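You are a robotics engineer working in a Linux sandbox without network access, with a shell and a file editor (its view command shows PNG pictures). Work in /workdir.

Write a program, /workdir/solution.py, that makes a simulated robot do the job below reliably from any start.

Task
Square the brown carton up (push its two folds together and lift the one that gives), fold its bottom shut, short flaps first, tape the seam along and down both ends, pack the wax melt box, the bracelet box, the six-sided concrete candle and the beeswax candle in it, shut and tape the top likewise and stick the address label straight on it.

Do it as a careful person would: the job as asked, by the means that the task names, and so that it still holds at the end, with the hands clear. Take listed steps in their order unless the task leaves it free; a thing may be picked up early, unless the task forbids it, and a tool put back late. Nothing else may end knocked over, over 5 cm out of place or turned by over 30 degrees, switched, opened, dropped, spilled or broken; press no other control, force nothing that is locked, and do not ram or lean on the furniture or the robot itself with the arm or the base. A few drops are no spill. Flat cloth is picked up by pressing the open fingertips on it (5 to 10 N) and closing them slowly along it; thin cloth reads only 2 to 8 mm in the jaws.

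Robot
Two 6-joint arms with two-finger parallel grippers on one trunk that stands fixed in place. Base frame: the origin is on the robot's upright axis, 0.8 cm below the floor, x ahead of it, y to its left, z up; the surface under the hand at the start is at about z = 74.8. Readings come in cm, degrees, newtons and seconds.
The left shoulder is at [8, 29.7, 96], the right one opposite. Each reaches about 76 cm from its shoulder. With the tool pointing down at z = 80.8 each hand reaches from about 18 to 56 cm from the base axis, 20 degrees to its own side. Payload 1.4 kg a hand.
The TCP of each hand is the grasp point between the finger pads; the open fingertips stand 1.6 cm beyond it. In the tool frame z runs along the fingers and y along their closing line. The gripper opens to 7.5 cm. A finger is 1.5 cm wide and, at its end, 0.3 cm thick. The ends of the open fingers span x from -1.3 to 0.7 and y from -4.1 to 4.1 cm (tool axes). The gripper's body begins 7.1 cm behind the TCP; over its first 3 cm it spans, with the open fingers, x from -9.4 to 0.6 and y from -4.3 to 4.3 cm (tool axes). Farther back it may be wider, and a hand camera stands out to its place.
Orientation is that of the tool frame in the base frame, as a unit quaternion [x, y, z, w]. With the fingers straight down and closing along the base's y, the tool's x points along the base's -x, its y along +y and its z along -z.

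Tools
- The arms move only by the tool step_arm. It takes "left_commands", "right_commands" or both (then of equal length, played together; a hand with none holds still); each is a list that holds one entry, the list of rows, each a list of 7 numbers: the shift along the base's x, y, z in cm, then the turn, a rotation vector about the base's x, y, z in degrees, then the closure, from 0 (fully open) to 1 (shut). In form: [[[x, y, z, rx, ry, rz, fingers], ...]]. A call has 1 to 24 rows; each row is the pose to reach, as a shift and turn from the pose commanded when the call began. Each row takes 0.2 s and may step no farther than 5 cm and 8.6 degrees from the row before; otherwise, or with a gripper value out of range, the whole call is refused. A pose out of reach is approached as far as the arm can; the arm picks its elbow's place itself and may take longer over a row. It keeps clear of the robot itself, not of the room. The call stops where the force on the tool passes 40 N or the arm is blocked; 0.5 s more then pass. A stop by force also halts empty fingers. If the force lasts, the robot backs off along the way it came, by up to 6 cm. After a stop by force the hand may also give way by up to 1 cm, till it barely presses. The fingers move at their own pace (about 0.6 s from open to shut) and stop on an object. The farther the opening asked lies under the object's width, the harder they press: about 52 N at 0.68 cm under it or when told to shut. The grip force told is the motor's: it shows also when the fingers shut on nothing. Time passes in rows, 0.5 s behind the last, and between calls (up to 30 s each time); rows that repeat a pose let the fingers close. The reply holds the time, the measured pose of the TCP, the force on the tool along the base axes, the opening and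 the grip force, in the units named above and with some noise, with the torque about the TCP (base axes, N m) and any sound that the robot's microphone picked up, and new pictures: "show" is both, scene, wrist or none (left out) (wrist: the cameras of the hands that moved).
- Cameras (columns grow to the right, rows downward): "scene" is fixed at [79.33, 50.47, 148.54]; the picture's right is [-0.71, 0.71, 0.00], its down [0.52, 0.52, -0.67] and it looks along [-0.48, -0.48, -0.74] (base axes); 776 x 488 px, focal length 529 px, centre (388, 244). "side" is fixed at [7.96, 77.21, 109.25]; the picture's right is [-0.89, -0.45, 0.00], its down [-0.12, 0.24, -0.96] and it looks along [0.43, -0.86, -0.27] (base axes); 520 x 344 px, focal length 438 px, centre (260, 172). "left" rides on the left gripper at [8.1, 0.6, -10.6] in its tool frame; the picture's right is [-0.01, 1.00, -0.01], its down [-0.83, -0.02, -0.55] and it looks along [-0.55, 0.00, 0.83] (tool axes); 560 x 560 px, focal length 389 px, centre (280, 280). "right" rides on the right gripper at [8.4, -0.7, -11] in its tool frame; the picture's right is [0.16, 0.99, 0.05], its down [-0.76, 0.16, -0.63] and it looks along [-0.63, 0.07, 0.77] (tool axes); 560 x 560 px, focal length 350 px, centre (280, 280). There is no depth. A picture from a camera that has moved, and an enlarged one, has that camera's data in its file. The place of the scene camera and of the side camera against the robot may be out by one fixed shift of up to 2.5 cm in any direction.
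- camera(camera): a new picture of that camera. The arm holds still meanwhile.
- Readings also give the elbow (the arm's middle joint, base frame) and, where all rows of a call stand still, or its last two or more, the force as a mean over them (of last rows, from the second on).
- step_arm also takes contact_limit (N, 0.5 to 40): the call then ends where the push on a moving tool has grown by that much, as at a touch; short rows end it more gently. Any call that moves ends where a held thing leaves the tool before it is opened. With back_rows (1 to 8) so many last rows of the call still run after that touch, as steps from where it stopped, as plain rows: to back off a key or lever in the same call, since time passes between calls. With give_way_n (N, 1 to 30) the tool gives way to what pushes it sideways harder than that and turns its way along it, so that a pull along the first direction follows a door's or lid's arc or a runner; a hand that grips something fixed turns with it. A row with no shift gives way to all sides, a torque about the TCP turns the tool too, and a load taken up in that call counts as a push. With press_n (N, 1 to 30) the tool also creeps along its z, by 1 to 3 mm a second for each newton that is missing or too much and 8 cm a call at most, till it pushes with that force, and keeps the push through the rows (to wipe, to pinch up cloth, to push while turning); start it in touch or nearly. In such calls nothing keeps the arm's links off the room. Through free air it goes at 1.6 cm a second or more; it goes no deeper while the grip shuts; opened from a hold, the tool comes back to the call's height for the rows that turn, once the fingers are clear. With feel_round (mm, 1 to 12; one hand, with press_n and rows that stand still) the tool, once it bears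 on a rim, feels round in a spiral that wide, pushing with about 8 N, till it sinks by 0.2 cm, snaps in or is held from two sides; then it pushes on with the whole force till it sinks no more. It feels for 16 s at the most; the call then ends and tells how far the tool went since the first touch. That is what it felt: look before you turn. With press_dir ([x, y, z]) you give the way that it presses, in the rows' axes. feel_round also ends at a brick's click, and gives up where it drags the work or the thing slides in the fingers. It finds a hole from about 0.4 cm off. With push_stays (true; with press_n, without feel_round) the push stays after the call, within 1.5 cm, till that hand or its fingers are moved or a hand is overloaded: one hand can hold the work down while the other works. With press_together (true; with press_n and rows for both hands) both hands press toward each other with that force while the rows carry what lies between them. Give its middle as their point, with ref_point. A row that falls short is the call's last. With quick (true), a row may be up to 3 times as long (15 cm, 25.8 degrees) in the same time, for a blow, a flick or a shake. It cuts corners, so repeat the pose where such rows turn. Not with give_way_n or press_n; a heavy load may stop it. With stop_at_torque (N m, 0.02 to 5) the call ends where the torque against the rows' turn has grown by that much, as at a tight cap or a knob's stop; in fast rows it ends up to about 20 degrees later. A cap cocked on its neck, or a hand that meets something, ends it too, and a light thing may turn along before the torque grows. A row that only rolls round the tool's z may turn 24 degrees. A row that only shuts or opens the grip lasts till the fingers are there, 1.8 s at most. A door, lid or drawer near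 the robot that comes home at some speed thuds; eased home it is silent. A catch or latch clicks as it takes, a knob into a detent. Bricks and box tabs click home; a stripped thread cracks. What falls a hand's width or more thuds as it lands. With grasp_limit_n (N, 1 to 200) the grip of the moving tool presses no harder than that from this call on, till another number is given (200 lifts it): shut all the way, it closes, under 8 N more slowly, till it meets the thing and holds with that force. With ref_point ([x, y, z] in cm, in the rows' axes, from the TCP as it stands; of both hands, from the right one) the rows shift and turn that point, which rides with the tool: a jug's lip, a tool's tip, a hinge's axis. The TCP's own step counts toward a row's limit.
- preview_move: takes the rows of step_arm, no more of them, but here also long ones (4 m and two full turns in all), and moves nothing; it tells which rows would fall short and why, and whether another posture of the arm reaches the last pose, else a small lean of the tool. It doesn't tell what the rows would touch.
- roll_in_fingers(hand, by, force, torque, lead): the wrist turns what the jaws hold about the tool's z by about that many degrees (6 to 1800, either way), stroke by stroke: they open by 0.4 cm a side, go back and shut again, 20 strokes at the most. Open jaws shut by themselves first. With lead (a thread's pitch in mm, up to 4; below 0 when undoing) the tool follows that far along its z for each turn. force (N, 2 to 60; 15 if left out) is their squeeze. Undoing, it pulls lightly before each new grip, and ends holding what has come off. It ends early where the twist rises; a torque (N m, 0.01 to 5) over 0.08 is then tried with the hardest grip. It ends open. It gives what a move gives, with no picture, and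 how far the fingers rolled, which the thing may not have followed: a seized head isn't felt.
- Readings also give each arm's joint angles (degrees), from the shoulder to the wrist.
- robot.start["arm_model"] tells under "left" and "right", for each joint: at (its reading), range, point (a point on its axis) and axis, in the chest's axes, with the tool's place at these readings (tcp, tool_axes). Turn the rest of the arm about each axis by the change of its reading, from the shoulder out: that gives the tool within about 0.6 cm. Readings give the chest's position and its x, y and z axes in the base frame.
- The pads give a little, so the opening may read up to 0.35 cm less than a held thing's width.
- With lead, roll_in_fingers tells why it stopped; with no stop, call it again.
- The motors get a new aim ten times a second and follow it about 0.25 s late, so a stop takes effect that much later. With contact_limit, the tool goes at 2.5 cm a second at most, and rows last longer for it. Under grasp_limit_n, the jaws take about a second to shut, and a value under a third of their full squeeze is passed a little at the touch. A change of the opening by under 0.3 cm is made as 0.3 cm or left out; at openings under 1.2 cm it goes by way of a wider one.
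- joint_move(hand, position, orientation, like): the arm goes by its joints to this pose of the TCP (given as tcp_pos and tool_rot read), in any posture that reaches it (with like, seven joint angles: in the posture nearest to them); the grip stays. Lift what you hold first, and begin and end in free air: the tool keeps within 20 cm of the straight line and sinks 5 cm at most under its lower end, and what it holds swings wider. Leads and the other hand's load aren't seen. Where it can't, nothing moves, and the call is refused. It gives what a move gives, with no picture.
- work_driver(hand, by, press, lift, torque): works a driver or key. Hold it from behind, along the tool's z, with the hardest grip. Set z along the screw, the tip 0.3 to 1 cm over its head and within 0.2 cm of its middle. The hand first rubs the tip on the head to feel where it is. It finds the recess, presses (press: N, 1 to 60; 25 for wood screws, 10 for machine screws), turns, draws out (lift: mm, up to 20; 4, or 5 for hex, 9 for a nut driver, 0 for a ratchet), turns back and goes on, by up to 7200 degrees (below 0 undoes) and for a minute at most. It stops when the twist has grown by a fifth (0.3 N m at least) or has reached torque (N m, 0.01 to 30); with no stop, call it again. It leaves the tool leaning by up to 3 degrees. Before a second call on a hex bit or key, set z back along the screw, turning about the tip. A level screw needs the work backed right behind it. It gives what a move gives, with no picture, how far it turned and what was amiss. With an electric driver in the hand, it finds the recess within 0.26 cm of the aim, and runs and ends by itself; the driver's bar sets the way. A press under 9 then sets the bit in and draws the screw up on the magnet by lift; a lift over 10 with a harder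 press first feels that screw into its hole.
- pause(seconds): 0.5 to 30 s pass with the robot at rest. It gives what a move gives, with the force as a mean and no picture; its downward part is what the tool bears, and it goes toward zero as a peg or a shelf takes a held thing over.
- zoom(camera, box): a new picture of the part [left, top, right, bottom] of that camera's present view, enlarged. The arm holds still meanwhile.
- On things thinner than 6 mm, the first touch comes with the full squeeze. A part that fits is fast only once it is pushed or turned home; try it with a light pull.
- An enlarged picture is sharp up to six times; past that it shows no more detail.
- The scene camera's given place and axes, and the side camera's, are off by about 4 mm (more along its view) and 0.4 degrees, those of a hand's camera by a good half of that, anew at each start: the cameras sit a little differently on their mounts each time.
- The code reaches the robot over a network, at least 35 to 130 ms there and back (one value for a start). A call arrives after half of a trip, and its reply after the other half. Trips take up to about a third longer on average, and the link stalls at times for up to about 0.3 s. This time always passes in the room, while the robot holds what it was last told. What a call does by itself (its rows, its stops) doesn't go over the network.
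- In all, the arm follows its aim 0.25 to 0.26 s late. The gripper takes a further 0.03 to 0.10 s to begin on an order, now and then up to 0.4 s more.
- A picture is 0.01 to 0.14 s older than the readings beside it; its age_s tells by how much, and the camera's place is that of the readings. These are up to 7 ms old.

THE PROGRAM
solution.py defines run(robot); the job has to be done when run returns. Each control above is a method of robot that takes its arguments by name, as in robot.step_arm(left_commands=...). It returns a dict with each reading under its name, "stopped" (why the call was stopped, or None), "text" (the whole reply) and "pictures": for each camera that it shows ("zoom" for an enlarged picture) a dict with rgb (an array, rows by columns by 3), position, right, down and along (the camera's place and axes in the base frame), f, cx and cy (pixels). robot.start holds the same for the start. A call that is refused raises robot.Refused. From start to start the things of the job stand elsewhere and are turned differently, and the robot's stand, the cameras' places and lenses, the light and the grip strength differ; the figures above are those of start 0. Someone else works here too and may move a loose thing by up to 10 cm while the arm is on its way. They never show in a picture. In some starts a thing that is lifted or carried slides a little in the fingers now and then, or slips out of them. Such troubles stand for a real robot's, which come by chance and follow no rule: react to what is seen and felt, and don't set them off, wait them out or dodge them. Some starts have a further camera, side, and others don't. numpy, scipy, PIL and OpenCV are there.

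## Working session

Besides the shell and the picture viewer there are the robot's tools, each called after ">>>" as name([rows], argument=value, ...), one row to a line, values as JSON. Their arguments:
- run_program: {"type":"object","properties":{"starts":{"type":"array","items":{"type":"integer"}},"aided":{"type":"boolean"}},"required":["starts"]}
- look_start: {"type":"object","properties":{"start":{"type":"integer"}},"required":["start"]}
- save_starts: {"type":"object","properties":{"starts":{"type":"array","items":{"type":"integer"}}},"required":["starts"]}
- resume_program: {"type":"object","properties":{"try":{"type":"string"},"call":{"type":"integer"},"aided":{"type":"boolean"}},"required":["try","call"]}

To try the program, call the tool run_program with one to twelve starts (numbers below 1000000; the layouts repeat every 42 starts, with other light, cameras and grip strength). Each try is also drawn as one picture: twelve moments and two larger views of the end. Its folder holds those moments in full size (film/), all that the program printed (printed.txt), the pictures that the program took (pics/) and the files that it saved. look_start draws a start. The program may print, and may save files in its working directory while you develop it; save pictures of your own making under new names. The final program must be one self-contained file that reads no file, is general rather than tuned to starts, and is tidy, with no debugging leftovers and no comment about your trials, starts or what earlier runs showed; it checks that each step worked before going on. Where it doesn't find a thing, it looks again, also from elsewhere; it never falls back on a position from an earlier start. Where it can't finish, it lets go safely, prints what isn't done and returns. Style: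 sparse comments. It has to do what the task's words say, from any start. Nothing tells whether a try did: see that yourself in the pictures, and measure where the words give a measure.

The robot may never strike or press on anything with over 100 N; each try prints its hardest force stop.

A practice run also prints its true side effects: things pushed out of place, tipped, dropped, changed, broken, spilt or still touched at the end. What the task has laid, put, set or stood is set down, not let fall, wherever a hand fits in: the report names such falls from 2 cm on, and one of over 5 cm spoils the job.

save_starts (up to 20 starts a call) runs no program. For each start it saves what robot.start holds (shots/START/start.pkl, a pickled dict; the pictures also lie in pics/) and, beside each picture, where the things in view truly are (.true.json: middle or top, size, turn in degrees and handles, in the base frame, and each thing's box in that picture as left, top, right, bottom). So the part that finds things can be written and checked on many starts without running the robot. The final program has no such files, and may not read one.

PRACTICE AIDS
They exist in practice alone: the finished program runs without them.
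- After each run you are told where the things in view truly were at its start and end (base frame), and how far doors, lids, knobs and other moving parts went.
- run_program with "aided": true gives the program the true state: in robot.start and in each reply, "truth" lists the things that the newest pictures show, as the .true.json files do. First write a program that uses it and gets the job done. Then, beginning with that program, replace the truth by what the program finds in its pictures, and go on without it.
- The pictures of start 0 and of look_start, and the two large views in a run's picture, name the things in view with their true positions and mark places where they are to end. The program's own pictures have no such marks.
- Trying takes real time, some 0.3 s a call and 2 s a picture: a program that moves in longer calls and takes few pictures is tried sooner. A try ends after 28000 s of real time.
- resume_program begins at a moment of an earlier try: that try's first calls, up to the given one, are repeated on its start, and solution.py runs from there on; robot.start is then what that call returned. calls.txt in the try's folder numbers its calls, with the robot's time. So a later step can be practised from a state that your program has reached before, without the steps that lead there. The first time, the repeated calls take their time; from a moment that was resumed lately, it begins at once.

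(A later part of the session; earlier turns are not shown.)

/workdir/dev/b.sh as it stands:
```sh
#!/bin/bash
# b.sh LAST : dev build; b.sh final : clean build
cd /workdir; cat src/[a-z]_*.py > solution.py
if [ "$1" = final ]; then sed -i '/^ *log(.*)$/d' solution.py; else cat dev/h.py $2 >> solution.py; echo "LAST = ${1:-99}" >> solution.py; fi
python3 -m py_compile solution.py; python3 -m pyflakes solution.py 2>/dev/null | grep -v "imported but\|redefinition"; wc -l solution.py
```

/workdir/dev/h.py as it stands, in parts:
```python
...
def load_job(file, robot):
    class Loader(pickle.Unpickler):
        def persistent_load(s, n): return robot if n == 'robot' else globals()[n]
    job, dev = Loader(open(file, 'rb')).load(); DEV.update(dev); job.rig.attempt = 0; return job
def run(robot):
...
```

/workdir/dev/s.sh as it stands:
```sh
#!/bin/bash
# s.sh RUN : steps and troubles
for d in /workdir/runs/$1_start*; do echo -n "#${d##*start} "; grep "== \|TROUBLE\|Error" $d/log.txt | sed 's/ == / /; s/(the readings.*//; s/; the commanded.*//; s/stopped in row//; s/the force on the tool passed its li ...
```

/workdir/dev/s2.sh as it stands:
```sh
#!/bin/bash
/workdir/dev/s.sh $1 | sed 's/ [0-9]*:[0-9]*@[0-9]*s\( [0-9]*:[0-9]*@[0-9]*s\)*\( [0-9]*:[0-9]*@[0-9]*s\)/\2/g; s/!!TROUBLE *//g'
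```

```bash
cd /workdir && sed -i "s/DEV.update(dev); job.rig.attempt = 0; return job/DEV.update(dev); job.rig.attempt = 0; job.carton.__class__ = Carton; [vars(a).setdefault('idle', False) for a in job.rig.arms]; return job/" dev/h.py; python3 dev/t5.py 3 4 6 7 9 2>&1 | grep -v "^side\|^label\|^strip\|^sounds\|^slack\|^lag" | sed 's/  */ /g; s/\(^site.*cost [^ ]*\).*/\1/' | cut -c1-170
```

```text
## 3 [ 47.37 -0.43 75.11 -70.92 2.1 ]
site [ 44. 8. 75.11 -90. ] flaw 0.0 cost 0.7
site [44. -6. 75.11 75. ] flaw 0.0 cost 1.1
site [47. -3. 75.11 30. ] flaw 0.0 cost 0.1
site [45. 8. 75.11 65. ] flaw 2.2 cost 1.6
pack wax melt box [ 5.8 -0.5 0.7 0. ] flaw 0.6 pick 38.3 [36. 36. 36. 32.] [0.73 0.91 0.91 1.57] -10.0 0.0 10.0 11.0 12.9
Traceback (most recent call last):
 File "/workdir/dev/t5.py", line 44, in <module>
 for st,_ in j.STEPS[3:]: getattr(j,st)()
 ~~~~~~~~~~~~~^^
 File "/workdir/src/i_pack.py", line 156, in pack
 self.pack_one(good)
 ~~~~~~~~~~~~~^^^^^^
 File "/workdir/src/i_pack.py", line 116, in pack_one
 _, grasp, lean, slot = self.pick(good, lambda: self.plan_packing(good))
 ~~~~~~~~~^^^^^^^^^^^^^^^^^^^^^^^^^^^^^^^^^^^^^^^
 File "/workdir/src/f_goods.py", line 95, in pick
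 chosen, planned = plan(), item.x
 ~~~~^^
 File "/workdir/src/i_pack.py", line 116, in <lambda>
 _, grasp, lean, slot = self.pick(good, lambda: self.plan_packing(good))
 ~~~~~~~~~~~~~~~~~^^^^^^
 File "/workdir/src/i_pack.py", line 106, in plan_packing
 return self.restage(good)
 ~~~~~~~~~~~~^^^^^^
 File "/workdir/src/f_goods.py", line 206, in restage
 self.set_aside(good, np.vstack([self.work_zone(), dots(self.carton.shape) * (X + Y)]))
 ~~~~~~~~~~~~~~^^^^^^^^^^^^^^^^^^^^^^^^^^^^^^^^^^^^^^^^^^^^^^^^^^^^^^^^^^^^^^^^^^^^^^^^
 File "/workdir/src/f_goods.py", line 198, in set_aside
 self.shift(item, sites, 2 * lack(self.room_for(item, sites, zone), 3) + self.awkward(item, sites) / 2)
 ~~~~~~~~~~^^^^^^^^^^^^^^^^^^^^^^^^^^^^^^^^^^^^^^^^^^^^^^^^^^^^^^^^^^^^^^^^^^^^^^^^^^^^^^^^^^^^^^^^^^^^
 File "/workdir/src/f_goods.py", line 192, in shift
 _, item.grasp, item.x = self.pick(item, lambda: self.plan_shift(item, sites, price))
 ~~~~~~~~~^^^^^^^^^^^^^^^^^^^^^^^^^^^^^^^^^^^^^^^^^^^^^^^^^^^
 File "/workdir/src/f_goods.py", line 95, in pick
 chosen, planned = plan(), item.x
 ~~~~^^
 File "/workdir/src/f_goods.py", line 192, in <lambda>
 _, item.grasp, item.x = self.pick(item, lambda: self.plan_shift(item, sites, price))
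 ~~~~~~~~~~~~~~~^^^^^^^^^^^^^^^^^^^^
 File "/workdir/src/f_goods.py", line 188, in plan_shift
 return self.coax(item, sites[handy[0]])
 ~~~~~~~~~^^^^^^^^^^^^^^^^^^^^^^^
TypeError: coax() takes 2 positional arguments but 3 were given
```

```bash
cd /workdir && sed -i "s/^def coax(s,g): .*/def coax(s,g,site): _coax(s,g,site); g.x[:3]+=4*unit((site[:3]-g.x[:3])*[1,1,0])/" dev/t5.py; python3 dev/t5.py 3 4 6 7 9 2>&1 | grep -v "^side\|^label\|^strip\|^sounds\|^slack\|^lag\|^site" | sed 's/  */ /g; s/\(^site.*cost [^ ]*\).*/\1/' | cut -c1-170
```

```text
## 3 [ 47.37 -0.43 75.11 -70.92 2.1 ]
pack wax melt box [ 5.8 -0.5 0.7 0. ] flaw 0.6 pick 38.3 [36. 36. 36. 32.] [0.73 0.91 0.91 1.57] -10.0 0.0 10.0 11.0 12.9
coax 0.0019171248067138312 270.0 -0.25 50.0 20.0 0.0 -77.46108332837335
coax 0.0 270.0 -0.25 40.0 -20.0 0.0 -76.66463580788397
pack wax melt box [ 5.8 0. 0.7 180. ] flaw 0.4 pick 0.5 [35. 35. 32. 24.] [0.85 1.12 1.12 1.85] -5.0 0.8802177846944957 -10.0 6.0 12.5
pack bracelet box [ 6.3 0.5 3.15 180. ] flaw 0.2 pick 0.0 [31. 26. 18. 9.] [1.01 1.44 1.84 2.78] 0.0 0.0 0.0 0.0 -1.7
pack concrete candle [ -6.85 -1.8 0.7 -60. ] flaw 0.0 pick 0.0 [15. 15. 15. 15.] [1.72 1.79 1.82 2.47] -5.0 0.0 0.0 -11.0 6.2
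pack beeswax candle [ -1.53 1. 0.7 190. ] flaw 0.0 pick 0.0 [34. 27. 18. 9.] [1.34 1.34 1.96 3.1 ] 10.0 0.0 0.0 0.0 1.7
press 0.0 35.0 -90.0 20.0 [23. 37. 40.]
Traceback (most recent call last):
 File "/workdir/dev/t5.py", line 44, in <module>
 for st,_ in j.STEPS[3:]: getattr(j,st)()
 ~~~~~~~~~~~~~^^
 File "/workdir/src/i_pack.py", line 217, in label
 self.find_label()
 ~~~~~~~~~~~~~~~^^
 File "/workdir/src/i_pack.py", line 222, in find_label
 spot = self.in_carton(np.r_[LABEL_SPOT + (rim_height(self.carton.x) + BOARD) * Z, 0])
 ^^^^^^^^^^^^^^
AttributeError: 'Job' object has no attribute 'in_carton'. Did you mean: 'find_carton'?
```

```bash
cd /workdir && sed -i 's/self\.in_carton(/self.carton.site_of(/' src/i_pack.py; python3 dev/t5.py 3 4 6 7 9 12 2>&1 | grep -v "^side\|^label\|^strip\|^sounds\|^slack\|^lag\|^site\|^press\|^coax\|^stuck" | sed 's/  */ /g; s/\(^site.*cost [^ ]*\).*/\1/' | cut -c1-170; dev/b.sh
```

```text
## 3 [ 47.37 -0.43 75.11 -70.92 2.1 ]
pack wax melt box [ 5.8 -0.5 0.7 0. ] flaw 0.6 pick 38.3 [36. 36. 36. 32.] [0.73 0.91 0.91 1.57] -10.0 0.0 10.0 11.0 12.9
pack wax melt box [ 5.8 0. 0.7 180. ] flaw 0.4 pick 0.5 [35. 35. 32. 24.] [0.85 1.12 1.12 1.85] -5.0 0.8802177846944957 -10.0 6.0 12.5
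pack bracelet box [ 6.3 0.5 3.15 180. ] flaw 0.2 pick 0.0 [31. 26. 18. 9.] [1.01 1.44 1.84 2.78] 0.0 0.0 0.0 0.0 -1.7
pack concrete candle [ -6.85 -1.8 0.7 -60. ] flaw 0.0 pick 0.0 [15. 15. 15. 15.] [1.72 1.79 1.82 2.47] -5.0 0.0 0.0 -11.0 6.2
pack beeswax candle [ -1.53 1. 0.7 190. ] flaw 0.0 pick 0.0 [34. 27. 18. 9.] [1.34 1.34 1.96 3.1 ] 10.0 0.0 0.0 0.0 1.7
## gun [0. 0. 0. 0.]
10 883
## 4 [ 32.47 -1.16 73.52 -21.33 2.1 ]
pack wax melt box [5.51 0. 0.7 0. ] flaw 0.2 pick 0.0 [38. 38. 37. 29.] [0.93 0.93 0.93 1.7 ] -5.0 0.0 0.0 6.0 7.2
pack bracelet box [6.01 0.5 3.33 0. ] flaw 0.0 pick 0.0 [35. 31. 23. 15.] [1.24 1.24 1.67 2.71] 0.0 0.0 0.0 0.0 -1.8
pack concrete candle [ -6.78 -1.8 0.7 -60. ] flaw 0.0 pick 6.9 [13. 13. 13. 13.] [1.25 1.75 1.76 2.35] -10.0 0.0 0.0 -11.0 5.5
pack concrete candle [ -6.78 -1.8 0.7 -60. ] flaw 0.0 pick 0.0 [11. 11. 11. 11.] [1.72 1.72 1.75 2.45] -5.0 0.0 0.0 -11.0 5.5
pack beeswax candle [ -1.94 1.5 0.7 -10. ] flaw 0.1 pick 0.0 [28. 28. 22. 14.] [1.13 1.13 1.69 2.65] -5.0 0.0 0.0 0.0 1.5
## gun [0. 0. 0. 0.]
14 882
## 6 [ 53.25 17.78 74.29 -99.9 2.1 ]
pack wax melt box [ 5.39 0.5 0.7 180. ] flaw 5.1 pick 22.7 [23. 23. 22. 14.] [-0.39 -0.02 1.3 2. ] 15.0 0.0 -10.0 0.0 16.1
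pack wax melt box [ 5.39 0. 0.7 180. ] flaw 0.4 pick 0.0 [32. 32. 32. 25.] [0.85 0.85 0.85 1.64] -5.0 0.0 0.0 6.0 16.1
pack bracelet box [ 5.89 -0. 3.4 180. ] flaw 0.1 pick 0.0 [29. 25. 17. 9.] [1.11 1.65 2.1 3.14] 0.0 0.0 0.0 0.0 -1.6
pack concrete candle [ -7.13 -1.8 0.7 -60. ] flaw 0.0 pick 0.0 [16. 16. 16. 16.] [1.29 2.09 2.09 2.6 ] -5.0 0.0 0.0 -11.0 5.9
pack beeswax candle [ -2.47 1.5 0.7 -10. ] flaw 0.0 pick 0.0 [31. 26. 18. 9.] [1.23 1.23 1.67 2.72] 0.0 0.0 0.0 0.0 1.9
## gun [ 1. -2. 0. -20.]
13 883
## 7 [ 41.45 -6.46 73.41 -97.11 2.1 ]
pack wax melt box [ 5.54 0. 0.7 180. ] flaw 0.2 pick 0.0 [33. 33. 33. 30.] [0.94 0.94 0.94 1.86] 0.0 1.8733798974976235 0.0 6.0 8.8
pack bracelet box [5.74 0. 3.31 0. ] flaw 1.9 pick 2.3 [25. 25. 23. 14.] [0.26 1.77 2.18 3.15] 15.0 0.0 -10.0 0.0 -1.8
pack bracelet box [ 6.04 0.5 3.31 180. ] flaw 0.0 pick 0.0 [29. 29. 24. 16.] [1.24 1.27 1.7 2.72] 0.0 0.0 0.0 0.0 -1.7
pack concrete candle [-7.02 -1.8 0.7 0. ] flaw 0.0 pick 0.0 [16. 16. 16. 16.] [1.46 1.97 1.97 2.54] -5.0 0.0 0.0 -11.0 6.0
pack beeswax candle [ -2.04 1.5 0.7 -10. ] flaw 0.0 pick 0.0 [31. 31. 23. 15.] [1.17 1.17 1.67 2.71] 0.0 0.0 0.0 0.0 1.8
## gun [0. 0. 0. 0.]
13 874
## 9 [ 42.67 6.78 74.63 -70.39 2.1 ]
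pack wax melt box [ 5.44 0. 0.7 180. ] flaw 0.3 pick 0.1 [37. 37. 35. 26.] [0.88 0.88 0.88 1.66] -5.0 0.0 0.0 6.0 6.4
pack bracelet box [ 5.94 0. 3.37 180. ] flaw 0.1 pick 0.0 [33. 28. 20. 12.] [1.05 1.7 2.14 3.16] 0.0 0.0 0.0 0.0 -1.5
pack concrete candle [ -6.92 -1.8 0.7 -120. ] flaw 0.0 pick 0.9 [14. 14. 14. 14.] [1.14 1.9 1.9 2.42] -10.0 0.0 0.0 -11.0 5.6
tight route 0.8088026752715642 [4. 1.35] 8
pack beeswax candle [ -2.04 1.5 0.7 -130. ] flaw 0.0 pick 0.0 [29. 28. 20. 12.] [1.21 1.21 1.73 2.68] -5.0 0.0 0.0 0.0 1.6
## gun [0. 0. 0. 0.]
10 827
## 12 [ 50.82 17.15 73.75 -124.32 2.1 ]
pack wax melt box [5.61 0. 0.7 0. ] flaw 0.3 pick 0.0 [32. 32. 32. 30.] [0.89 0.99 0.99 1.75] -5.0 0.0 0.0 6.0 22.8
pack bracelet box [ 5.81 -0. 3.27 0. ] flaw 2.2 pick 53.0 [26. 26. 23. 14.] [0.18 1.8 2.2 3.16] 15.0 0.0 -10.0 0.0 -1.8
pack bracelet box [ 6.11 -0. 3.27 0. ] flaw 0.0 pick 0.1 [27. 27. 23. 15.] [1.15 1.8 2.21 3.19] 5.0 0.8105881077929272 0.0 0.0 -1.5
pack concrete candle [ -6.97 -2.3 0.7 -170. ] flaw 0.0 pick 48.2 [9. 9. 9. 9.] [1.24 1.24 1.24 1.9 ] -15.0 0.0 0.0 -11.0 6.1
pack concrete candle [ -6.97 -1.8 0.7 -60. ] flaw 0.0 pick 0.0 [16. 16. 16. 16.] [1.53 1.92 1.93 2.52] -5.0 0.0 0.0 -11.0 6.1
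tight route 0.7557450660932961 [4. 2.] 8
pack beeswax candle [ -1.98 1.5 0.7 -130. ] flaw 0.0 pick 0.0 [31. 31. 23. 15.] [1.15 1.15 1.67 2.69] 0.0 0.0 0.0 0.0 1.9
## gun [ 4. -2. 0. 0.]
12 853
2409 solution.py
```

>>> run_program(starts=[45,47,53,54,57,58,59,60,61], aided=true)

```text
start 45: the program ran to its end; ended at 1704 s after 897 calls; force stops 0; side effects: none; picture: runs/080_start45/film.png
truly, at the start (base frame, cm): brown carton middle [47.7, -0.6, 75.1], turned -71.0 degrees; wax melt box middle [69.7, 29.7, 76.1], turned -103.0 degrees; brown carton inside top [43.3, -2.1, 82.8], turned -71.0 degrees; bracelet box middle [57.2, 24.9, 76.3], turned -77.0 degrees; six-sided concrete candle middle [45.3, 20.7, 77.1], turned 20.0 degrees; beeswax candle middle [41.3, 43.5, 78.8], turned 4.0 degrees; address label middle [72.1, -48.9, 82.4], turned -95.0 degrees; brown carton left bottom flap middle [38.5, -0.5, 75.8], turned to 0.0 degrees (shut 90.0, open 0.0); brown carton front bottom flap middle [39.1, -3.5, 75.1], turned to 0.0 degrees (shut 90.0, open 0.0); brown carton back bottom flap middle [43.9, -17.7, 76.0], turned to 0.3 degrees (shut 90.0, open 0.0); brown carton left wall middle [46.8, 2.3, 75.8], turned to 2.0 degrees (shut 90.0, open 0.0); brown carton right bottom flap middle [45.2, -20.4, 75.3], turned to -0.0 degrees (shut 90.0, open 0.0); brown carton back wall middle [52.5, -14.8, 76.0], turned to 178.0 degrees (shut 90.0, open 0.0); brown carton right wall middle [53.5, -17.6, 75.3], turned to 2.0 degrees (shut 90.0, open 0.0); brown carton left top flap middle [55.1, 5.1, 75.8], turned to 0.0 degrees (shut 90.0, open 0.0); brown carton front top flap middle [56.4, 2.4, 75.1], turned to 0.0 degrees (shut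 90.0, open 0.0)
truly, at the end (base frame, cm): brown carton middle [48.8, 7.3, 80.4], turned 21.0 degrees; wax melt box middle [57.9, 2.0, 76.9], turned -161.0 degrees; brown carton inside top [51.6, 0.1, 75.7], turned 21.0 degrees; bracelet box middle [57.3, 2.7, 79.5], turned 22.0 degrees; six-sided concrete candle middle [46.0, -4.4, 77.8], turned -13.0 degrees; beeswax candle middle [50.5, 0.8, 79.4], turned -149.0 degrees; address label middle [72.1, -48.9, 82.4], turned -95.0 degrees; red tape gun middle [46.6, -49.8, 77.8], turned -74.0 degrees
truly, parts that move: brown carton left bottom flap turns from 90 (shut) to 0 (open) degrees: 0 at the start, 0 to 147.5 on the way, 89.7 at the end; brown carton front bottom flap turns from 90 (shut) to 0 (open) degrees: 0 at the start, -1.7 to 90.4 on the way, 90 at the end; brown carton back bottom flap turns from 90 (shut) to 0 (open) degrees: 0.3 at the start, -12.3 to 90.5 on the way, 90 at the end; brown carton left wall turns from 90 (shut) to 0 (open) degrees: 2 at the start, 2 to 130.1 on the way, 87.6 at the end; brown carton right bottom flap turns from 90 (shut) to 0 (open) degrees: -0 at the start, -0 to 154.9 on the way, 89.7 at the end; brown carton back wall turns from 90 (shut) to 0 (open) degrees: 178 at the start, 49.9 to 178 on the way, 92.4 at the end; brown carton right wall turns from 90 (shut) to 0 (open) degrees: 2 at the start, 2 to 130.1 on the way, 87.6 at the end; brown carton left top flap turns from 90 (shut) to 0 (open) degrees: 0 at the start, -110.4 to 98.3 on the way, 89.7 at the end
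FAILED 14 tape Failed('the tape did not run off in one piece')
cpu 94 s, 347 MB

start 47: the program ran to its end; ended at 1247 s after 610 calls; force stops 0; side effects: none; picture: runs/080_start47/film.png
truly, at the start (base frame, cm): brown carton middle [37.4, 10.6, 74.8], turned -70.0 degrees; wax melt box middle [58.1, 46.6, 76.0], turned 171.0 degrees; brown carton inside top [33.0, 8.9, 82.4], turned -70.0 degrees; bracelet box middle [38.8, 35.9, 76.2], turned 9.0 degrees; six-sided concrete candle middle [35.8, 49.9, 76.9], turned -63.0 degrees; beeswax candle middle [28.9, 29.8, 78.7], turned -63.0 degrees; address label middle [57.2, -42.5, 82.1], turned -85.0 degrees; brown carton back bottom flap middle [34.0, -6.7, 75.7], turned to 0.0 degrees (shut 90.0, open 0.0); brown carton front bottom flap middle [28.8, 7.4, 74.8], turned to 0.0 degrees (shut 90.0, open 0.0); brown carton left bottom flap middle [28.1, 10.4, 75.4], turned to 0.0 degrees (shut 90.0, open 0.0); brown carton back wall middle [42.6, -3.5, 75.7], turned to 178.0 degrees (shut 90.0, open 0.0); brown carton left wall middle [36.3, 13.4, 75.4], turned to 2.0 degrees (shut 90.0, open 0.0); brown carton back top flap middle [51.2, -0.3, 75.7], turned to 0.0 degrees (shut 90.0, open 0.0); brown carton front top flap middle [46.0, 13.7, 74.8], turned to 0.0 degrees (shut 90.0, open 0.0); brown carton left top flap middle [44.5, 16.4, 75.4], turned to 0.0 degrees (shut 90.0, open 0.0); red tape gun middle [49.5, -19.8, 77.5], turned 15.0 degrees
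truly, at the end (base frame, cm): brown carton middle [45.2, 5.7, 80.1], turned 37.0 degrees; wax melt box middle [55.1, 2.9, 76.7], turned -143.0 degrees; brown carton inside top [49.8, -0.5, 75.4], turned 37.0 degrees; bracelet box middle [55.3, 2.8, 79.6], turned -141.0 degrees; six-sided concrete candle middle [45.5, -5.5, 77.6], turned -113.0 degrees; beeswax candle middle [48.1, 0.3, 79.2], turned -80.0 degrees; address label middle [50.4, -4.0, 85.6], turned -53.0 degrees; red tape gun middle [48.6, -21.9, 77.5], turned -5.0 degrees; label feeder middle [59.7, -42.2, 78.3], turned -85.0 degrees; brown carton left wall middle [41.5, -6.7, 80.1], turned to 87.4 degrees (shut 90.0, open 0.0); brown carton left top flap middle [44.5, -4.3, 85.0], turned to 90.0 degrees (shut 90.0, open 0.0)
truly, parts that move: brown carton back bottom flap turns from 90 (shut) to 0 (open) degrees: 0 at the start, -12.6 to 91.1 on the way, 90 at the end; brown carton front bottom flap turns from 90 (shut) to 0 (open) degrees: 0 at the start, -0.8 to 90.5 on the way, 90 at the end; brown carton left bottom flap turns from 90 (shut) to 0 (open) degrees: 0 at the start, 0 to 152.1 on the way, 89.7 at the end; brown carton back wall turns from 90 (shut) to 0 (open) degrees: 178 at the start, 48.5 to 178 on the way, 92.6 at the end; brown carton left wall turns from 90 (shut) to 0 (open) degrees: 2 at the start, 2 to 131.5 on the way, 87.4 at the end; brown carton back top flap turns from 90 (shut) to 0 (open) degrees: 0 at the start, -9.2 to 90.3 on the way, 90.3 at the end; brown carton front top flap turns from 90 (shut) to 0 (open) degrees: 0 at the start, -3.5 to 90.3 on the way, 90.2 at the end; brown carton left top flap turns from 90 (shut) to 0 (open) degrees: 0 at the start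, -115 to 102.6 on the way, 90 at the end
cpu 84 s, 347 MB

start 53: the program ran to its end; ended at 1148 s after 598 calls; force stops 0; side effects: none; picture: runs/080_start53/film.png
truly, at the start (base frame, cm): brown carton middle [43.7, 5.2, 75.1], turned -80.0 degrees; wax melt box middle [50.9, 42.7, 76.2], turned 25.0 degrees; brown carton inside top [39.1, 4.3, 82.8], turned -80.0 degrees; bracelet box middle [40.1, 33.8, 76.4], turned -14.0 degrees; six-sided concrete candle middle [49.1, 29.4, 76.9], turned 143.0 degrees; beeswax candle middle [64.2, 22.1, 78.5], turned 83.0 degrees; address label middle [34.9, -45.6, 82.4], turned -101.0 degrees; brown carton back bottom flap middle [37.5, -11.2, 76.0], turned to 0.0 degrees (shut 90.0, open 0.0); brown carton front bottom flap middle [34.8, 3.5, 75.1], turned to 0.0 degrees (shut 90.0, open 0.0); brown carton left bottom flap middle [34.6, 6.6, 75.7], turned to 0.0 degrees (shut 90.0, open 0.0); brown carton back wall middle [46.4, -9.5, 76.0], turned to 178.0 degrees (shut 90.0, open 0.0); brown carton left wall middle [43.2, 8.2, 75.7], turned to 2.0 degrees (shut 90.0, open 0.0); red tape gun middle [43.1, -25.4, 77.8], turned -23.0 degrees; brown carton left top flap middle [51.8, 9.7, 75.7], turned to 0.0 degrees (shut 90.0, open 0.0); brown carton back top flap middle [55.4, -7.9, 76.0], turned to 0.0 degrees (shut 90.0, open 0.0); brown carton front top flap middle [52.7, 6.8, 75.1], turned to 0.0 degrees (shut 90.0, open 0.0)
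truly, at the end (base frame, cm): brown carton middle [45.6, 5.1, 80.4], turned 35.0 degrees; wax melt box middle [54.8, 2.3, 76.9], turned -145.0 degrees; brown carton inside top [49.9, -1.2, 75.7], turned 35.0 degrees; bracelet box middle [54.9, 2.6, 79.7], turned -146.0 degrees; six-sided concrete candle middle [44.9, -6.8, 77.6], turned -174.0 degrees; beeswax candle middle [48.4, -0.5, 79.0], turned 110.0 degrees; address label middle [50.4, -4.5, 85.9], turned -54.0 degrees; label feeder middle [37.4, -46.1, 78.7], turned -101.0 degrees; red tape gun middle [43.2, -25.4, 77.8], turned -24.0 degrees; brown carton left wall middle [41.2, -7.2, 80.4], turned to 89.3 degrees (shut 90.0, open 0.0); brown carton left top flap middle [44.3, -5.0, 85.3], turned to 89.9 degrees (shut 90.0, open 0.0)
truly, parts that move: brown carton back bottom flap turns from 90 (shut) to 0 (open) degrees: 0 at the start, -12.5 to 90.8 on the way, 90 at the end; brown carton front bottom flap turns from 90 (shut) to 0 (open) degrees: 0 at the start, -0.5 to 90.6 on the way, 90 at the end; brown carton left bottom flap turns from 90 (shut) to 0 (open) degrees: 0 at the start, 0 to 150.2 on the way, 89.7 at the end; brown carton back wall turns from 90 (shut) to 0 (open) degrees: 178 at the start, 47.7 to 178 on the way, 90.7 at the end; brown carton left wall turns from 90 (shut) to 0 (open) degrees: 2 at the start, 2 to 132.3 on the way, 89.3 at the end; brown carton left top flap turns from 90 (shut) to 0 (open) degrees: 0 at the start, -111.1 to 98 on the way, 89.9 at the end; brown carton back top flap turns from 90 (shut) to 0 (open) degrees: 0 at the start, -0.3 to 90.3 on the way, 90.2 at the end; brown carton front top flap turns from 90 (shut) to 0 (open) degrees: 0 at the start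, -0.8 to 90.3 on the way, 90.2 at the end
cpu 67 s, 347 MB

start 54: the program ran to its end; ended at 1196 s after 605 calls; force stops 0; side effects: none; picture: runs/080_start54/film.png
truly, at the start (base frame, cm): brown carton middle [50.4, 17.7, 74.2], turned -124.0 degrees; wax melt box middle [55.1, 44.9, 75.3], turned -83.0 degrees; brown carton inside top [46.5, 20.3, 81.8], turned -124.0 degrees; bracelet box middle [67.8, 42.5, 75.5], turned -145.0 degrees; six-sided concrete candle middle [68.4, 34.1, 76.1], turned 65.0 degrees; beeswax candle middle [48.0, 52.2, 77.8], turned -32.0 degrees; address label middle [51.3, -36.8, 81.5], turned -96.0 degrees; brown carton right bottom flap middle [33.1, 7.5, 74.4], turned to -0.0 degrees (shut 90.0, open 0.0); brown carton back bottom flap middle [34.5, 10.3, 75.1], turned to 0.0 degrees (shut 90.0, open 0.0); brown carton right wall middle [40.4, 2.7, 74.4], turned to 2.0 degrees (shut 90.0, open 0.0); brown carton back wall middle [42.1, 5.2, 75.1], turned to 178.0 degrees (shut 90.0, open 0.0); brown carton back top flap middle [49.7, 0.1, 75.1], turned to 0.0 degrees (shut 90.0, open 0.0); red tape gun middle [45.5, -20.4, 76.9], turned 5.0 degrees; brown carton front bottom flap middle [42.8, 22.7, 74.2], turned to 0.0 degrees (shut 90.0, open 0.0); brown carton left bottom flap middle [44.8, 25.0, 74.8], turned to 0.0 degrees (shut 90.0, open 0.0); brown carton left wall middle [52.1, 20.2, 74.8], turned to 2.0 degrees (shut 90.0, open 0.0)
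truly, at the end (base frame, cm): brown carton middle [42.8, 6.2, 79.5], turned 38.0 degrees; wax melt box middle [52.1, 4.0, 76.0], turned -142.0 degrees; brown carton inside top [47.6, 0.2, 74.8], turned 38.0 degrees; bracelet box middle [52.1, 4.0, 78.8], turned -143.0 degrees; six-sided concrete candle middle [42.8, -5.3, 76.8], turned 9.0 degrees; beeswax candle middle [45.9, 0.7, 78.3], turned -121.0 degrees; address label middle [48.4, -3.0, 85.0], turned -52.0 degrees; label feeder middle [53.8, -37.0, 77.7], turned -96.0 degrees; red tape gun middle [46.4, -21.4, 76.9], turned 6.0 degrees; brown carton left wall middle [39.2, -6.4, 79.5], turned to 89.6 degrees (shut 90.0, open 0.0); brown carton left top flap middle [42.2, -4.0, 84.4], turned to 89.9 degrees (shut 90.0, open 0.0)
truly, parts that move: brown carton right bottom flap turns from 90 (shut) to 0 (open) degrees: -0 at the start, -0 to 153.7 on the way, 89.7 at the end; brown carton back bottom flap turns from 90 (shut) to 0 (open) degrees: 0 at the start, -12.3 to 90.8 on the way, 90 at the end; brown carton right wall turns from 90 (shut) to 0 (open) degrees: 2 at the start, 2 to 132.5 on the way, 89.6 at the end; brown carton back wall turns from 90 (shut) to 0 (open) degrees: 178 at the start, 47.5 to 178 on the way, 90.4 at the end; brown carton back top flap turns from 90 (shut) to 0 (open) degrees: 0 at the start, -1.9 to 90.3 on the way, 90.3 at the end; brown carton front bottom flap turns from 90 (shut) to 0 (open) degrees: 0 at the start, 0 to 90.7 on the way, 90 at the end; brown carton left bottom flap turns from 90 (shut) to 0 (open) degrees: 0 at the start, 0 to 150.9 on the way, 89.7 at the end; brown carton left wall turns from 90 (shut) to 0 (open) degrees: 2 at the start, 2 to 132.5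 on the way, 89.6 at the end
cpu 73 s, 346 MB

start 57: the program ran to its end; ended at 1279 s after 642 calls; force stops 0; side effects: none; picture: runs/080_start57/film.png
truly, at the start (base frame, cm): brown carton middle [51.1, 15.2, 74.1], turned -73.0 degrees; wax melt box middle [33.6, 36.3, 75.4], turned -94.0 degrees; brown carton inside top [46.6, 13.8, 81.8], turned -73.0 degrees; bracelet box middle [51.5, 38.1, 75.6], turned 137.0 degrees; six-sided concrete candle middle [66.4, 19.9, 76.1], turned -38.0 degrees; beeswax candle middle [47.2, 49.0, 77.8], turned 78.0 degrees; address label middle [58.4, -37.7, 81.5], turned -79.0 degrees; brown carton back bottom flap middle [46.8, -1.8, 75.1], turned to 0.0 degrees (shut 90.0, open 0.0); brown carton right bottom flap middle [48.1, -4.6, 74.4], turned to -0.0 degrees (shut 90.0, open 0.0); brown carton front bottom flap middle [42.4, 12.5, 74.1], turned to 0.0 degrees (shut 90.0, open 0.0); brown carton left bottom flap middle [41.9, 15.5, 74.8], turned to 0.0 degrees (shut 90.0, open 0.0); brown carton back wall middle [55.6, 0.9, 75.1], turned to 178.0 degrees (shut 90.0, open 0.0); brown carton left wall middle [50.2, 18.1, 74.8], turned to 2.0 degrees (shut 90.0, open 0.0); brown carton back top flap middle [64.3, 3.6, 75.1], turned to 0.0 degrees (shut 90.0, open 0.0)
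truly, at the end (base frame, cm): brown carton middle [43.6, 5.2, 79.5], turned 33.0 degrees; wax melt box middle [53.2, 1.0, 76.1], turned 33.0 degrees; brown carton inside top [47.7, -1.3, 74.7], turned 33.0 degrees; bracelet box middle [53.2, 0.7, 79.1], turned 31.0 degrees; six-sided concrete candle middle [42.6, -6.6, 76.8], turned 3.0 degrees; beeswax candle middle [46.1, -1.2, 78.3], turned 40.0 degrees; address label middle [47.9, -4.5, 85.0], turned -57.0 degrees; label feeder middle [61.0, -37.3, 77.7], turned -79.0 degrees; brown carton left wall middle [38.8, -7.0, 79.5], turned to 89.4 degrees (shut 90.0, open 0.0); brown carton left top flap middle [42.0, -4.9, 84.4], turned to 90.0 degrees (shut 90.0, open 0.0)
truly, parts that move: brown carton back bottom flap turns from 90 (shut) to 0 (open) degrees: 0 at the start, -13.1 to 91.1 on the way, 90 at the end; brown carton right bottom flap turns from 90 (shut) to 0 (open) degrees: -0 at the start, -0.1 to 153.5 on the way, 89.7 at the end; brown carton front bottom flap turns from 90 (shut) to 0 (open) degrees: 0 at the start, 0 to 90.8 on the way, 90 at the end; brown carton left bottom flap turns from 90 (shut) to 0 (open) degrees: 0 at the start, 0 to 151.1 on the way, 89.7 at the end; brown carton back wall turns from 90 (shut) to 0 (open) degrees: 178 at the start, 45.4 to 178 on the way, 90.6 at the end; brown carton left wall turns from 90 (shut) to 0 (open) degrees: 2 at the start, 2 to 134.6 on the way, 89.4 at the end; brown carton back top flap turns from 90 (shut) to 0 (open) degrees: 0 at the start, -0.8 to 90.3 on the way, 90.3 at the end; brown carton left top flap turns from 90 (shut) to 0 (open) degrees: 0 at the start, -112.9 to 103.1 on the way, 90 at the end
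cpu 97 s, 347 MB

start 58: the program ran to its end; ended at 661 s after 351 calls; force stops 0; side effects: parcel carton is still touched; picture: runs/080_start58/film.png
truly, at the start (base frame, cm): brown carton middle [41.2, 3.6, 74.6], turned -76.0 degrees; wax melt box middle [61.0, 28.3, 75.7], turned 59.0 degrees; brown carton inside top [36.6, 2.5, 82.3], turned -76.0 degrees; bracelet box middle [49.5, 22.1, 75.9], turned 44.0 degrees; six-sided concrete candle middle [64.8, 11.0, 76.6], turned -177.0 degrees; beeswax candle middle [49.9, 37.3, 78.3], turned 85.0 degrees; address label middle [68.3, -40.2, 81.9], turned -98.0 degrees; brown carton back bottom flap middle [35.8, -13.1, 75.5], turned to 0.0 degrees (shut 90.0, open 0.0); brown carton front bottom flap middle [32.3, 1.4, 74.6], turned to 0.0 degrees (shut 90.0, open 0.0); brown carton left bottom flap middle [32.0, 4.4, 75.3], turned to 0.0 degrees (shut 90.0, open 0.0); brown carton back wall middle [44.7, -11.0, 75.5], turned to 178.0 degrees (shut 90.0, open 0.0); brown carton left wall middle [40.5, 6.5, 75.3], turned to 2.0 degrees (shut 90.0, open 0.0); brown carton right wall middle [45.4, -13.9, 74.9], turned to 2.0 degrees (shut 90.0, open 0.0); brown carton back top flap middle [53.6, -8.8, 75.5], turned to 0.0 degrees (shut 90.0, open 0.0); brown carton front top flap middle [50.1, 5.7, 74.6], turned to 0.0 degrees (shut 90.0, open 0.0); brown carton left top flap middle [49.0, 8.6, 75.3], turned to 0.0 degrees (shut 90.0, open 0.0)
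truly, at the end (base frame, cm): brown carton middle [18.6, -33.2, 86.2], turned -104.0 degrees; wax melt box middle [61.0, 28.3, 75.7], turned 59.0 degrees; brown carton inside top [25.5, -35.1, 91.6], turned -104.0 degrees; bracelet box middle [39.1, 42.2, 75.9], turned 90.0 degrees; six-sided concrete candle middle [39.0, 28.1, 76.6], turned 137.0 degrees; beeswax candle middle [49.0, 41.8, 78.3], turned 83.0 degrees; address label middle [68.3, -40.2, 81.9], turned -98.0 degrees; brown carton back bottom flap middle [29.6, -36.8, 94.9], turned to 53.4 degrees (shut 90.0, open 0.0); brown carton right bottom flap middle [24.0, -42.1, 91.3], turned to 94.6 degrees (shut 90.0, open 0.0); brown carton front bottom flap middle [20.7, -33.9, 94.1], turned to 52.0 degrees (shut 90.0, open 0.0); brown carton back wall middle [33.2, -37.6, 87.6], turned to 92.6 degrees (shut 90.0, open 0.0); brown carton left bottom flap middle [26.9, -28.7, 92.0], turned to 88.8 degrees (shut 90.0, open 0.0); brown carton right wall middle [23.3, -45.7, 86.6], turned to 87.4 degrees (shut 90.0, open 0.0); brown carton left wall middle [28.5, -25.0, 87.1], turned to 87.4 degrees (shut 90.0, open 0.0); brown carton back top flap middle [34.1, -37.5, 78.5], turned to -0.1 degrees (shut 90.0, open 0.0); brown carton right top flap middle [24.2, -45.6, 77.9], turned to 1.4 degrees (shut 90.0, open 0.0)
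truly, parts that move: brown carton back bottom flap turns from 90 (shut) to 0 (open) degrees: 0 at the start, -12.6 to 90.6 on the way, 53.4 at the end; brown carton front bottom flap turns from 90 (shut) to 0 (open) degrees: 0 at the start, -2 to 90.4 on the way, 52 at the end; brown carton left bottom flap turns from 90 (shut) to 0 (open) degrees: 0 at the start, 0 to 146.2 on the way, 88.8 at the end; brown carton back wall turns from 90 (shut) to 0 (open) degrees: 178 at the start, 49.5 to 178 on the way, 92.6 at the end; brown carton left wall turns from 90 (shut) to 0 (open) degrees: 2 at the start, 2 to 130.5 on the way, 87.4 at the end; brown carton right wall turns from 90 (shut) to 0 (open) degrees: 2 at the start, 2 to 130.5 on the way, 87.4 at the end; brown carton back top flap turns from 90 (shut) to 0 (open) degrees: 0 at the start, -1.6 to 5 on the way, -0.1 at the end; brown carton front top flap turns from 90 (shut) to 0 (open) degrees: 0 at the start, -0.4 to 3.7 on the way, 0.2 at the end
FAILED 7 tape Failed('the carton is not standing as it should')
cpu 96 s, 347 MB

start 59: the program ran to its end; ended at 1346 s after 669 calls; force stops 0; side effects: none; picture: runs/080_start59/film.png
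truly, at the start (base frame, cm): brown carton middle [48.9, 9.7, 73.9], turned -130.0 degrees; wax melt box middle [60.9, 31.3, 75.0], turned -59.0 degrees; brown carton inside top [45.2, 12.7, 81.6], turned -130.0 degrees; bracelet box middle [60.8, 42.4, 75.2], turned -92.0 degrees; six-sided concrete candle middle [43.7, 32.2, 75.9], turned 10.0 degrees; beeswax candle middle [34.5, 29.2, 77.5], turned -95.0 degrees; address label middle [52.0, -44.2, 81.3], turned -102.0 degrees; brown carton right bottom flap middle [30.6, 1.4, 74.2], turned to -0.0 degrees (shut 90.0, open 0.0); brown carton back bottom flap middle [32.3, 4.0, 74.8], turned to 0.0 degrees (shut 90.0, open 0.0); brown carton right wall middle [37.4, -4.1, 74.2], turned to 2.0 degrees (shut 90.0, open 0.0); brown carton back wall middle [39.3, -1.8, 74.8], turned to 178.0 degrees (shut 90.0, open 0.0); brown carton left bottom flap middle [44.0, 17.6, 74.6], turned to 0.0 degrees (shut 90.0, open 0.0); brown carton front bottom flap middle [41.8, 15.6, 73.9], turned to 0.0 degrees (shut 90.0, open 0.0); brown carton right top flap middle [44.1, -9.7, 74.2], turned to -0.0 degrees (shut 90.0, open 0.0); brown carton back top flap middle [46.3, -7.6, 74.8], turned to 0.0 degrees (shut 90.0, open 0.0); brown carton left wall middle [50.8, 12.1, 74.6], turned to 2.0 degrees (shut 90.0, open 0.0)
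truly, at the end (base frame, cm): brown carton middle [41.6, 5.6, 79.2], turned 35.0 degrees; wax melt box middle [51.7, 2.6, 75.7], turned 35.0 degrees; brown carton inside top [46.0, -0.7, 74.5], turned 35.0 degrees; bracelet box middle [51.6, 2.9, 78.4], turned -146.0 degrees; six-sided concrete candle middle [41.0, -5.9, 76.6], turned 67.0 degrees; beeswax candle middle [44.8, -0.5, 78.0], turned 116.0 degrees; address label middle [46.7, -4.0, 84.8], turned -56.0 degrees; label feeder middle [54.5, -44.8, 77.5], turned -102.0 degrees; red tape gun middle [49.6, -24.7, 76.7], turned -17.0 degrees
truly, parts that move: brown carton right bottom flap turns from 90 (shut) to 0 (open) degrees: -0 at the start, -0 to 151.1 on the way, 89.7 at the end; brown carton back bottom flap turns from 90 (shut) to 0 (open) degrees: 0 at the start, -12.7 to 90.4 on the way, 90 at the end; brown carton right wall turns from 90 (shut) to 0 (open) degrees: 2 at the start, 2 to 131.7 on the way, 87.4 at the end; brown carton back wall turns from 90 (shut) to 0 (open) degrees: 178 at the start, 48.3 to 178 on the way, 92.6 at the end; brown carton left bottom flap turns from 90 (shut) to 0 (open) degrees: 0 at the start, 0 to 153 on the way, 89.7 at the end; brown carton front bottom flap turns from 90 (shut) to 0 (open) degrees: 0 at the start, -1.5 to 90.6 on the way, 90 at the end; brown carton right top flap turns from 90 (shut) to 0 (open) degrees: -0 at the start, -108.9 to 96.6 on the way, 90 at the end; brown carton back top flap turns from 90 (shut) to 0 (open) degrees: 0 at the start, -6.1 to 90.3 on the way, 90.3 at the end
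cpu 88 s, 347 MB

start 60: the program ran to its end; ended at 1235 s after 619 calls; force stops 0; side effects: none; picture: runs/080_start60/film.png
truly, at the start (base frame, cm): brown carton middle [41.8, 3.8, 74.0], turned -73.0 degrees; wax melt box middle [59.7, 20.0, 75.0], turned 93.0 degrees; brown carton inside top [37.4, 2.4, 81.6], turned -73.0 degrees; bracelet box middle [57.0, 38.5, 75.2], turned -157.0 degrees; six-sided concrete candle middle [33.4, 20.9, 75.8], turned 20.0 degrees; beeswax candle middle [45.2, 27.0, 77.4], turned 145.0 degrees; address label middle [38.5, -47.2, 81.2], turned -84.0 degrees; brown carton front bottom flap middle [33.1, 1.1, 74.0], turned to 0.0 degrees (shut 90.0, open 0.0); brown carton left bottom flap middle [32.6, 4.1, 74.6], turned to 0.0 degrees (shut 90.0, open 0.0); brown carton back bottom flap middle [37.6, -13.2, 74.8], turned to 0.0 degrees (shut 90.0, open 0.0); brown carton left wall middle [40.9, 6.7, 74.6], turned to 2.0 degrees (shut 90.0, open 0.0); brown carton back wall middle [46.3, -10.5, 74.8], turned to 178.0 degrees (shut 90.0, open 0.0); brown carton left top flap middle [49.3, 9.3, 74.6], turned to 0.0 degrees (shut 90.0, open 0.0); brown carton front top flap middle [50.6, 6.6, 74.0], turned to 0.0 degrees (shut 90.0, open 0.0); brown carton back top flap middle [55.0, -7.8, 74.8], turned to 0.0 degrees (shut 90.0, open 0.0); red tape gun middle [52.0, -26.6, 76.6], turned -45.0 degrees
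truly, at the end (base frame, cm): brown carton middle [44.1, 5.3, 79.2], turned 34.0 degrees; wax melt box middle [53.5, 2.7, 75.7], turned 35.0 degrees; brown carton inside top [48.4, -1.1, 74.5], turned 34.0 degrees; bracelet box middle [53.7, 2.8, 78.6], turned 36.0 degrees; six-sided concrete candle middle [43.0, -5.8, 76.5], turned -11.0 degrees; beeswax candle middle [47.3, -0.5, 77.9], turned 168.0 degrees; address label middle [48.7, -4.6, 84.7], turned -55.0 degrees; label feeder middle [41.1, -46.9, 77.4], turned -84.0 degrees; red tape gun middle [51.9, -26.6, 76.6], turned -48.0 degrees; brown carton left wall middle [39.8, -6.9, 79.2], turned to 87.4 degrees (shut 90.0, open 0.0); brown carton left top flap middle [42.9, -4.6, 84.1], turned to 90.0 degrees (shut 90.0, open 0.0)
truly, parts that move: brown carton front bottom flap turns from 90 (shut) to 0 (open) degrees: 0 at the start, -1.7 to 90.4 on the way, 90 at the end; brown carton left bottom flap turns from 90 (shut) to 0 (open) degrees: 0 at the start, 0 to 148.4 on the way, 89.7 at the end; brown carton back bottom flap turns from 90 (shut) to 0 (open) degrees: 0 at the start, -12.5 to 90.5 on the way, 90 at the end; brown carton left wall turns from 90 (shut) to 0 (open) degrees: 2 at the start, 2 to 129.6 on the way, 87.4 at the end; brown carton back wall turns from 90 (shut) to 0 (open) degrees: 178 at the start, 50.4 to 178 on the way, 92.6 at the end; brown carton left top flap turns from 90 (shut) to 0 (open) degrees: 0 at the start, -109.8 to 99 on the way, 90 at the end; brown carton front top flap turns from 90 (shut) to 0 (open) degrees: 0 at the start, -4 to 90.3 on the way, 90.2 at the end; brown carton back top flap turns from 90 (shut) to 0 (open) degrees: 0 at the start, -1.6 to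 90.3 on the way, 90.3 at the end
cpu 74 s, 347 MB

start 61: the program ran to its end; ended at 1228 s after 621 calls; force stops 0; side effects: none; picture: runs/080_start61/film.png
truly, at the start (base frame, cm): brown carton middle [44.2, 4.5, 74.1], turned -123.0 degrees; wax melt box middle [28.5, 17.3, 75.3], turned -85.0 degrees; brown carton inside top [40.3, 7.0, 81.8], turned -123.0 degrees; bracelet box middle [53.1, 20.0, 75.5], turned 68.0 degrees; six-sided concrete candle middle [33.0, 28.1, 76.1], turned -147.0 degrees; beeswax candle middle [50.0, 39.4, 77.7], turned -52.0 degrees; address label middle [39.3, -56.9, 81.4], turned -54.0 degrees; brown carton back bottom flap middle [28.5, -3.2, 75.0], turned to 0.0 degrees (shut 90.0, open 0.0); brown carton right bottom flap middle [27.2, -6.0, 74.4], turned to -0.0 degrees (shut 90.0, open 0.0); brown carton back wall middle [36.2, -8.1, 75.0], turned to 178.0 degrees (shut 90.0, open 0.0); brown carton right wall middle [34.5, -10.7, 74.4], turned to 2.0 degrees (shut 90.0, open 0.0); brown carton left bottom flap middle [38.5, 11.8, 74.8], turned to 0.0 degrees (shut 90.0, open 0.0); brown carton front bottom flap middle [36.5, 9.4, 74.1], turned to 0.0 degrees (shut 90.0, open 0.0); brown carton back top flap middle [43.9, -13.0, 75.0], turned to 0.0 degrees (shut 90.0, open 0.0); brown carton right top flap middle [41.9, -15.4, 74.4], turned to -0.0 degrees (shut 90.0, open 0.0); brown carton left wall middle [45.9, 7.0, 74.8], turned to 2.0 degrees (shut 90.0, open 0.0)
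truly, at the end (base frame, cm): brown carton middle [43.3, 4.5, 79.4], turned 38.0 degrees; wax melt box middle [53.2, 1.4, 76.0], turned 39.0 degrees; brown carton inside top [48.0, -1.5, 74.7], turned 38.0 degrees; bracelet box middle [53.1, 2.2, 79.1], turned -141.0 degrees; six-sided concrete candle middle [43.3, -7.0, 76.8], turned 178.0 degrees; beeswax candle middle [46.5, -1.4, 78.3], turned -80.0 degrees; address label middle [48.3, -5.0, 84.9], turned -53.0 degrees; label feeder middle [41.4, -55.3, 77.7], turned -54.0 degrees; red tape gun middle [48.8, -32.6, 76.8], turned 4.0 degrees; brown carton left wall middle [39.9, -7.9, 79.4], turned to 87.4 degrees (shut 90.0, open 0.0); brown carton left top flap middle [42.8, -5.5, 84.3], turned to 90.0 degrees (shut 90.0, open 0.0)
truly, parts that move: brown carton back bottom flap turns from 90 (shut) to 0 (open) degrees: 0 at the start, -12.8 to 90.8 on the way, 90 at the end; brown carton right bottom flap turns from 90 (shut) to 0 (open) degrees: -0 at the start, -0 to 154.2 on the way, 89.7 at the end; brown carton back wall turns from 90 (shut) to 0 (open) degrees: 178 at the start, 46.6 to 178 on the way, 92.6 at the end; brown carton right wall turns from 90 (shut) to 0 (open) degrees: 2 at the start, 2 to 133.4 on the way, 87.4 at the end; brown carton left bottom flap turns from 90 (shut) to 0 (open) degrees: 0 at the start, 0 to 152.8 on the way, 89.7 at the end; brown carton front bottom flap turns from 90 (shut) to 0 (open) degrees: 0 at the start, 0 to 90.5 on the way, 90 at the end; brown carton back top flap turns from 90 (shut) to 0 (open) degrees: 0 at the start, -7.9 to 90.3 on the way, 90.3 at the end; brown carton right top flap turns from 90 (shut) to 0 (open) degrees: -0 at the start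, -109.1 to 96.6 on the way, 90 at the end
cpu 78 s, 347 MB
```

```bash
cd /workdir; dev/s2.sh 080
```

```text
#45 10:328@652s [366 714s the wax melt box is out of reach] [380 743s the wax melt box is not in the fingers] 13:540@1047s [548 1062s 6 (right hand): the held thing left the tool] 14:563@1083s [602 1159s the tape did not run off in one piece] [661 1268s the tape did not run off in one piece] [720 1376s the tape did not run off in one piece] [778 1481s the tape did not run off in one piece] [837 1591s the tape did not run off in one piece] [895 1698s the tape did not run off in one piece] 
#47 17:594@1222s 
#53 17:582@1128s 
#54 17:588@1169s 
#57 10:285@594s [382 763s the concrete candle is out of reach] 17:625@1252s 
#58 1:41@75s [75 129s 6 (left hand): the held thing left the tool] 6:223@437s [232 453s 8 (right hand): the held thing left the tool] [242 465s the tape gun is not in the fingers] 7:256@487s [295 563s the tape did not run off in one piece] [307 577s the carton is not standing as it should] [318 594s the carton is not standing as it should] [329 612s the carton is not standing as it should] [339 630s the carton is not standing as it should] [349 646s the carton is not standing as it should] 
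#59 5:161@316s [200 406s the long flaps are not shut] [219 444s the long flaps are not shut] 8:297@591s [315 642s the carton does not swing over] 10:366@753s [427 860s the concrete candle is not in the fingers] 17:653@1323s 
#60 17:603@1211s 
#61 8:271@516s [290 570s the carton does not swing over] 17:605@1206s 
```

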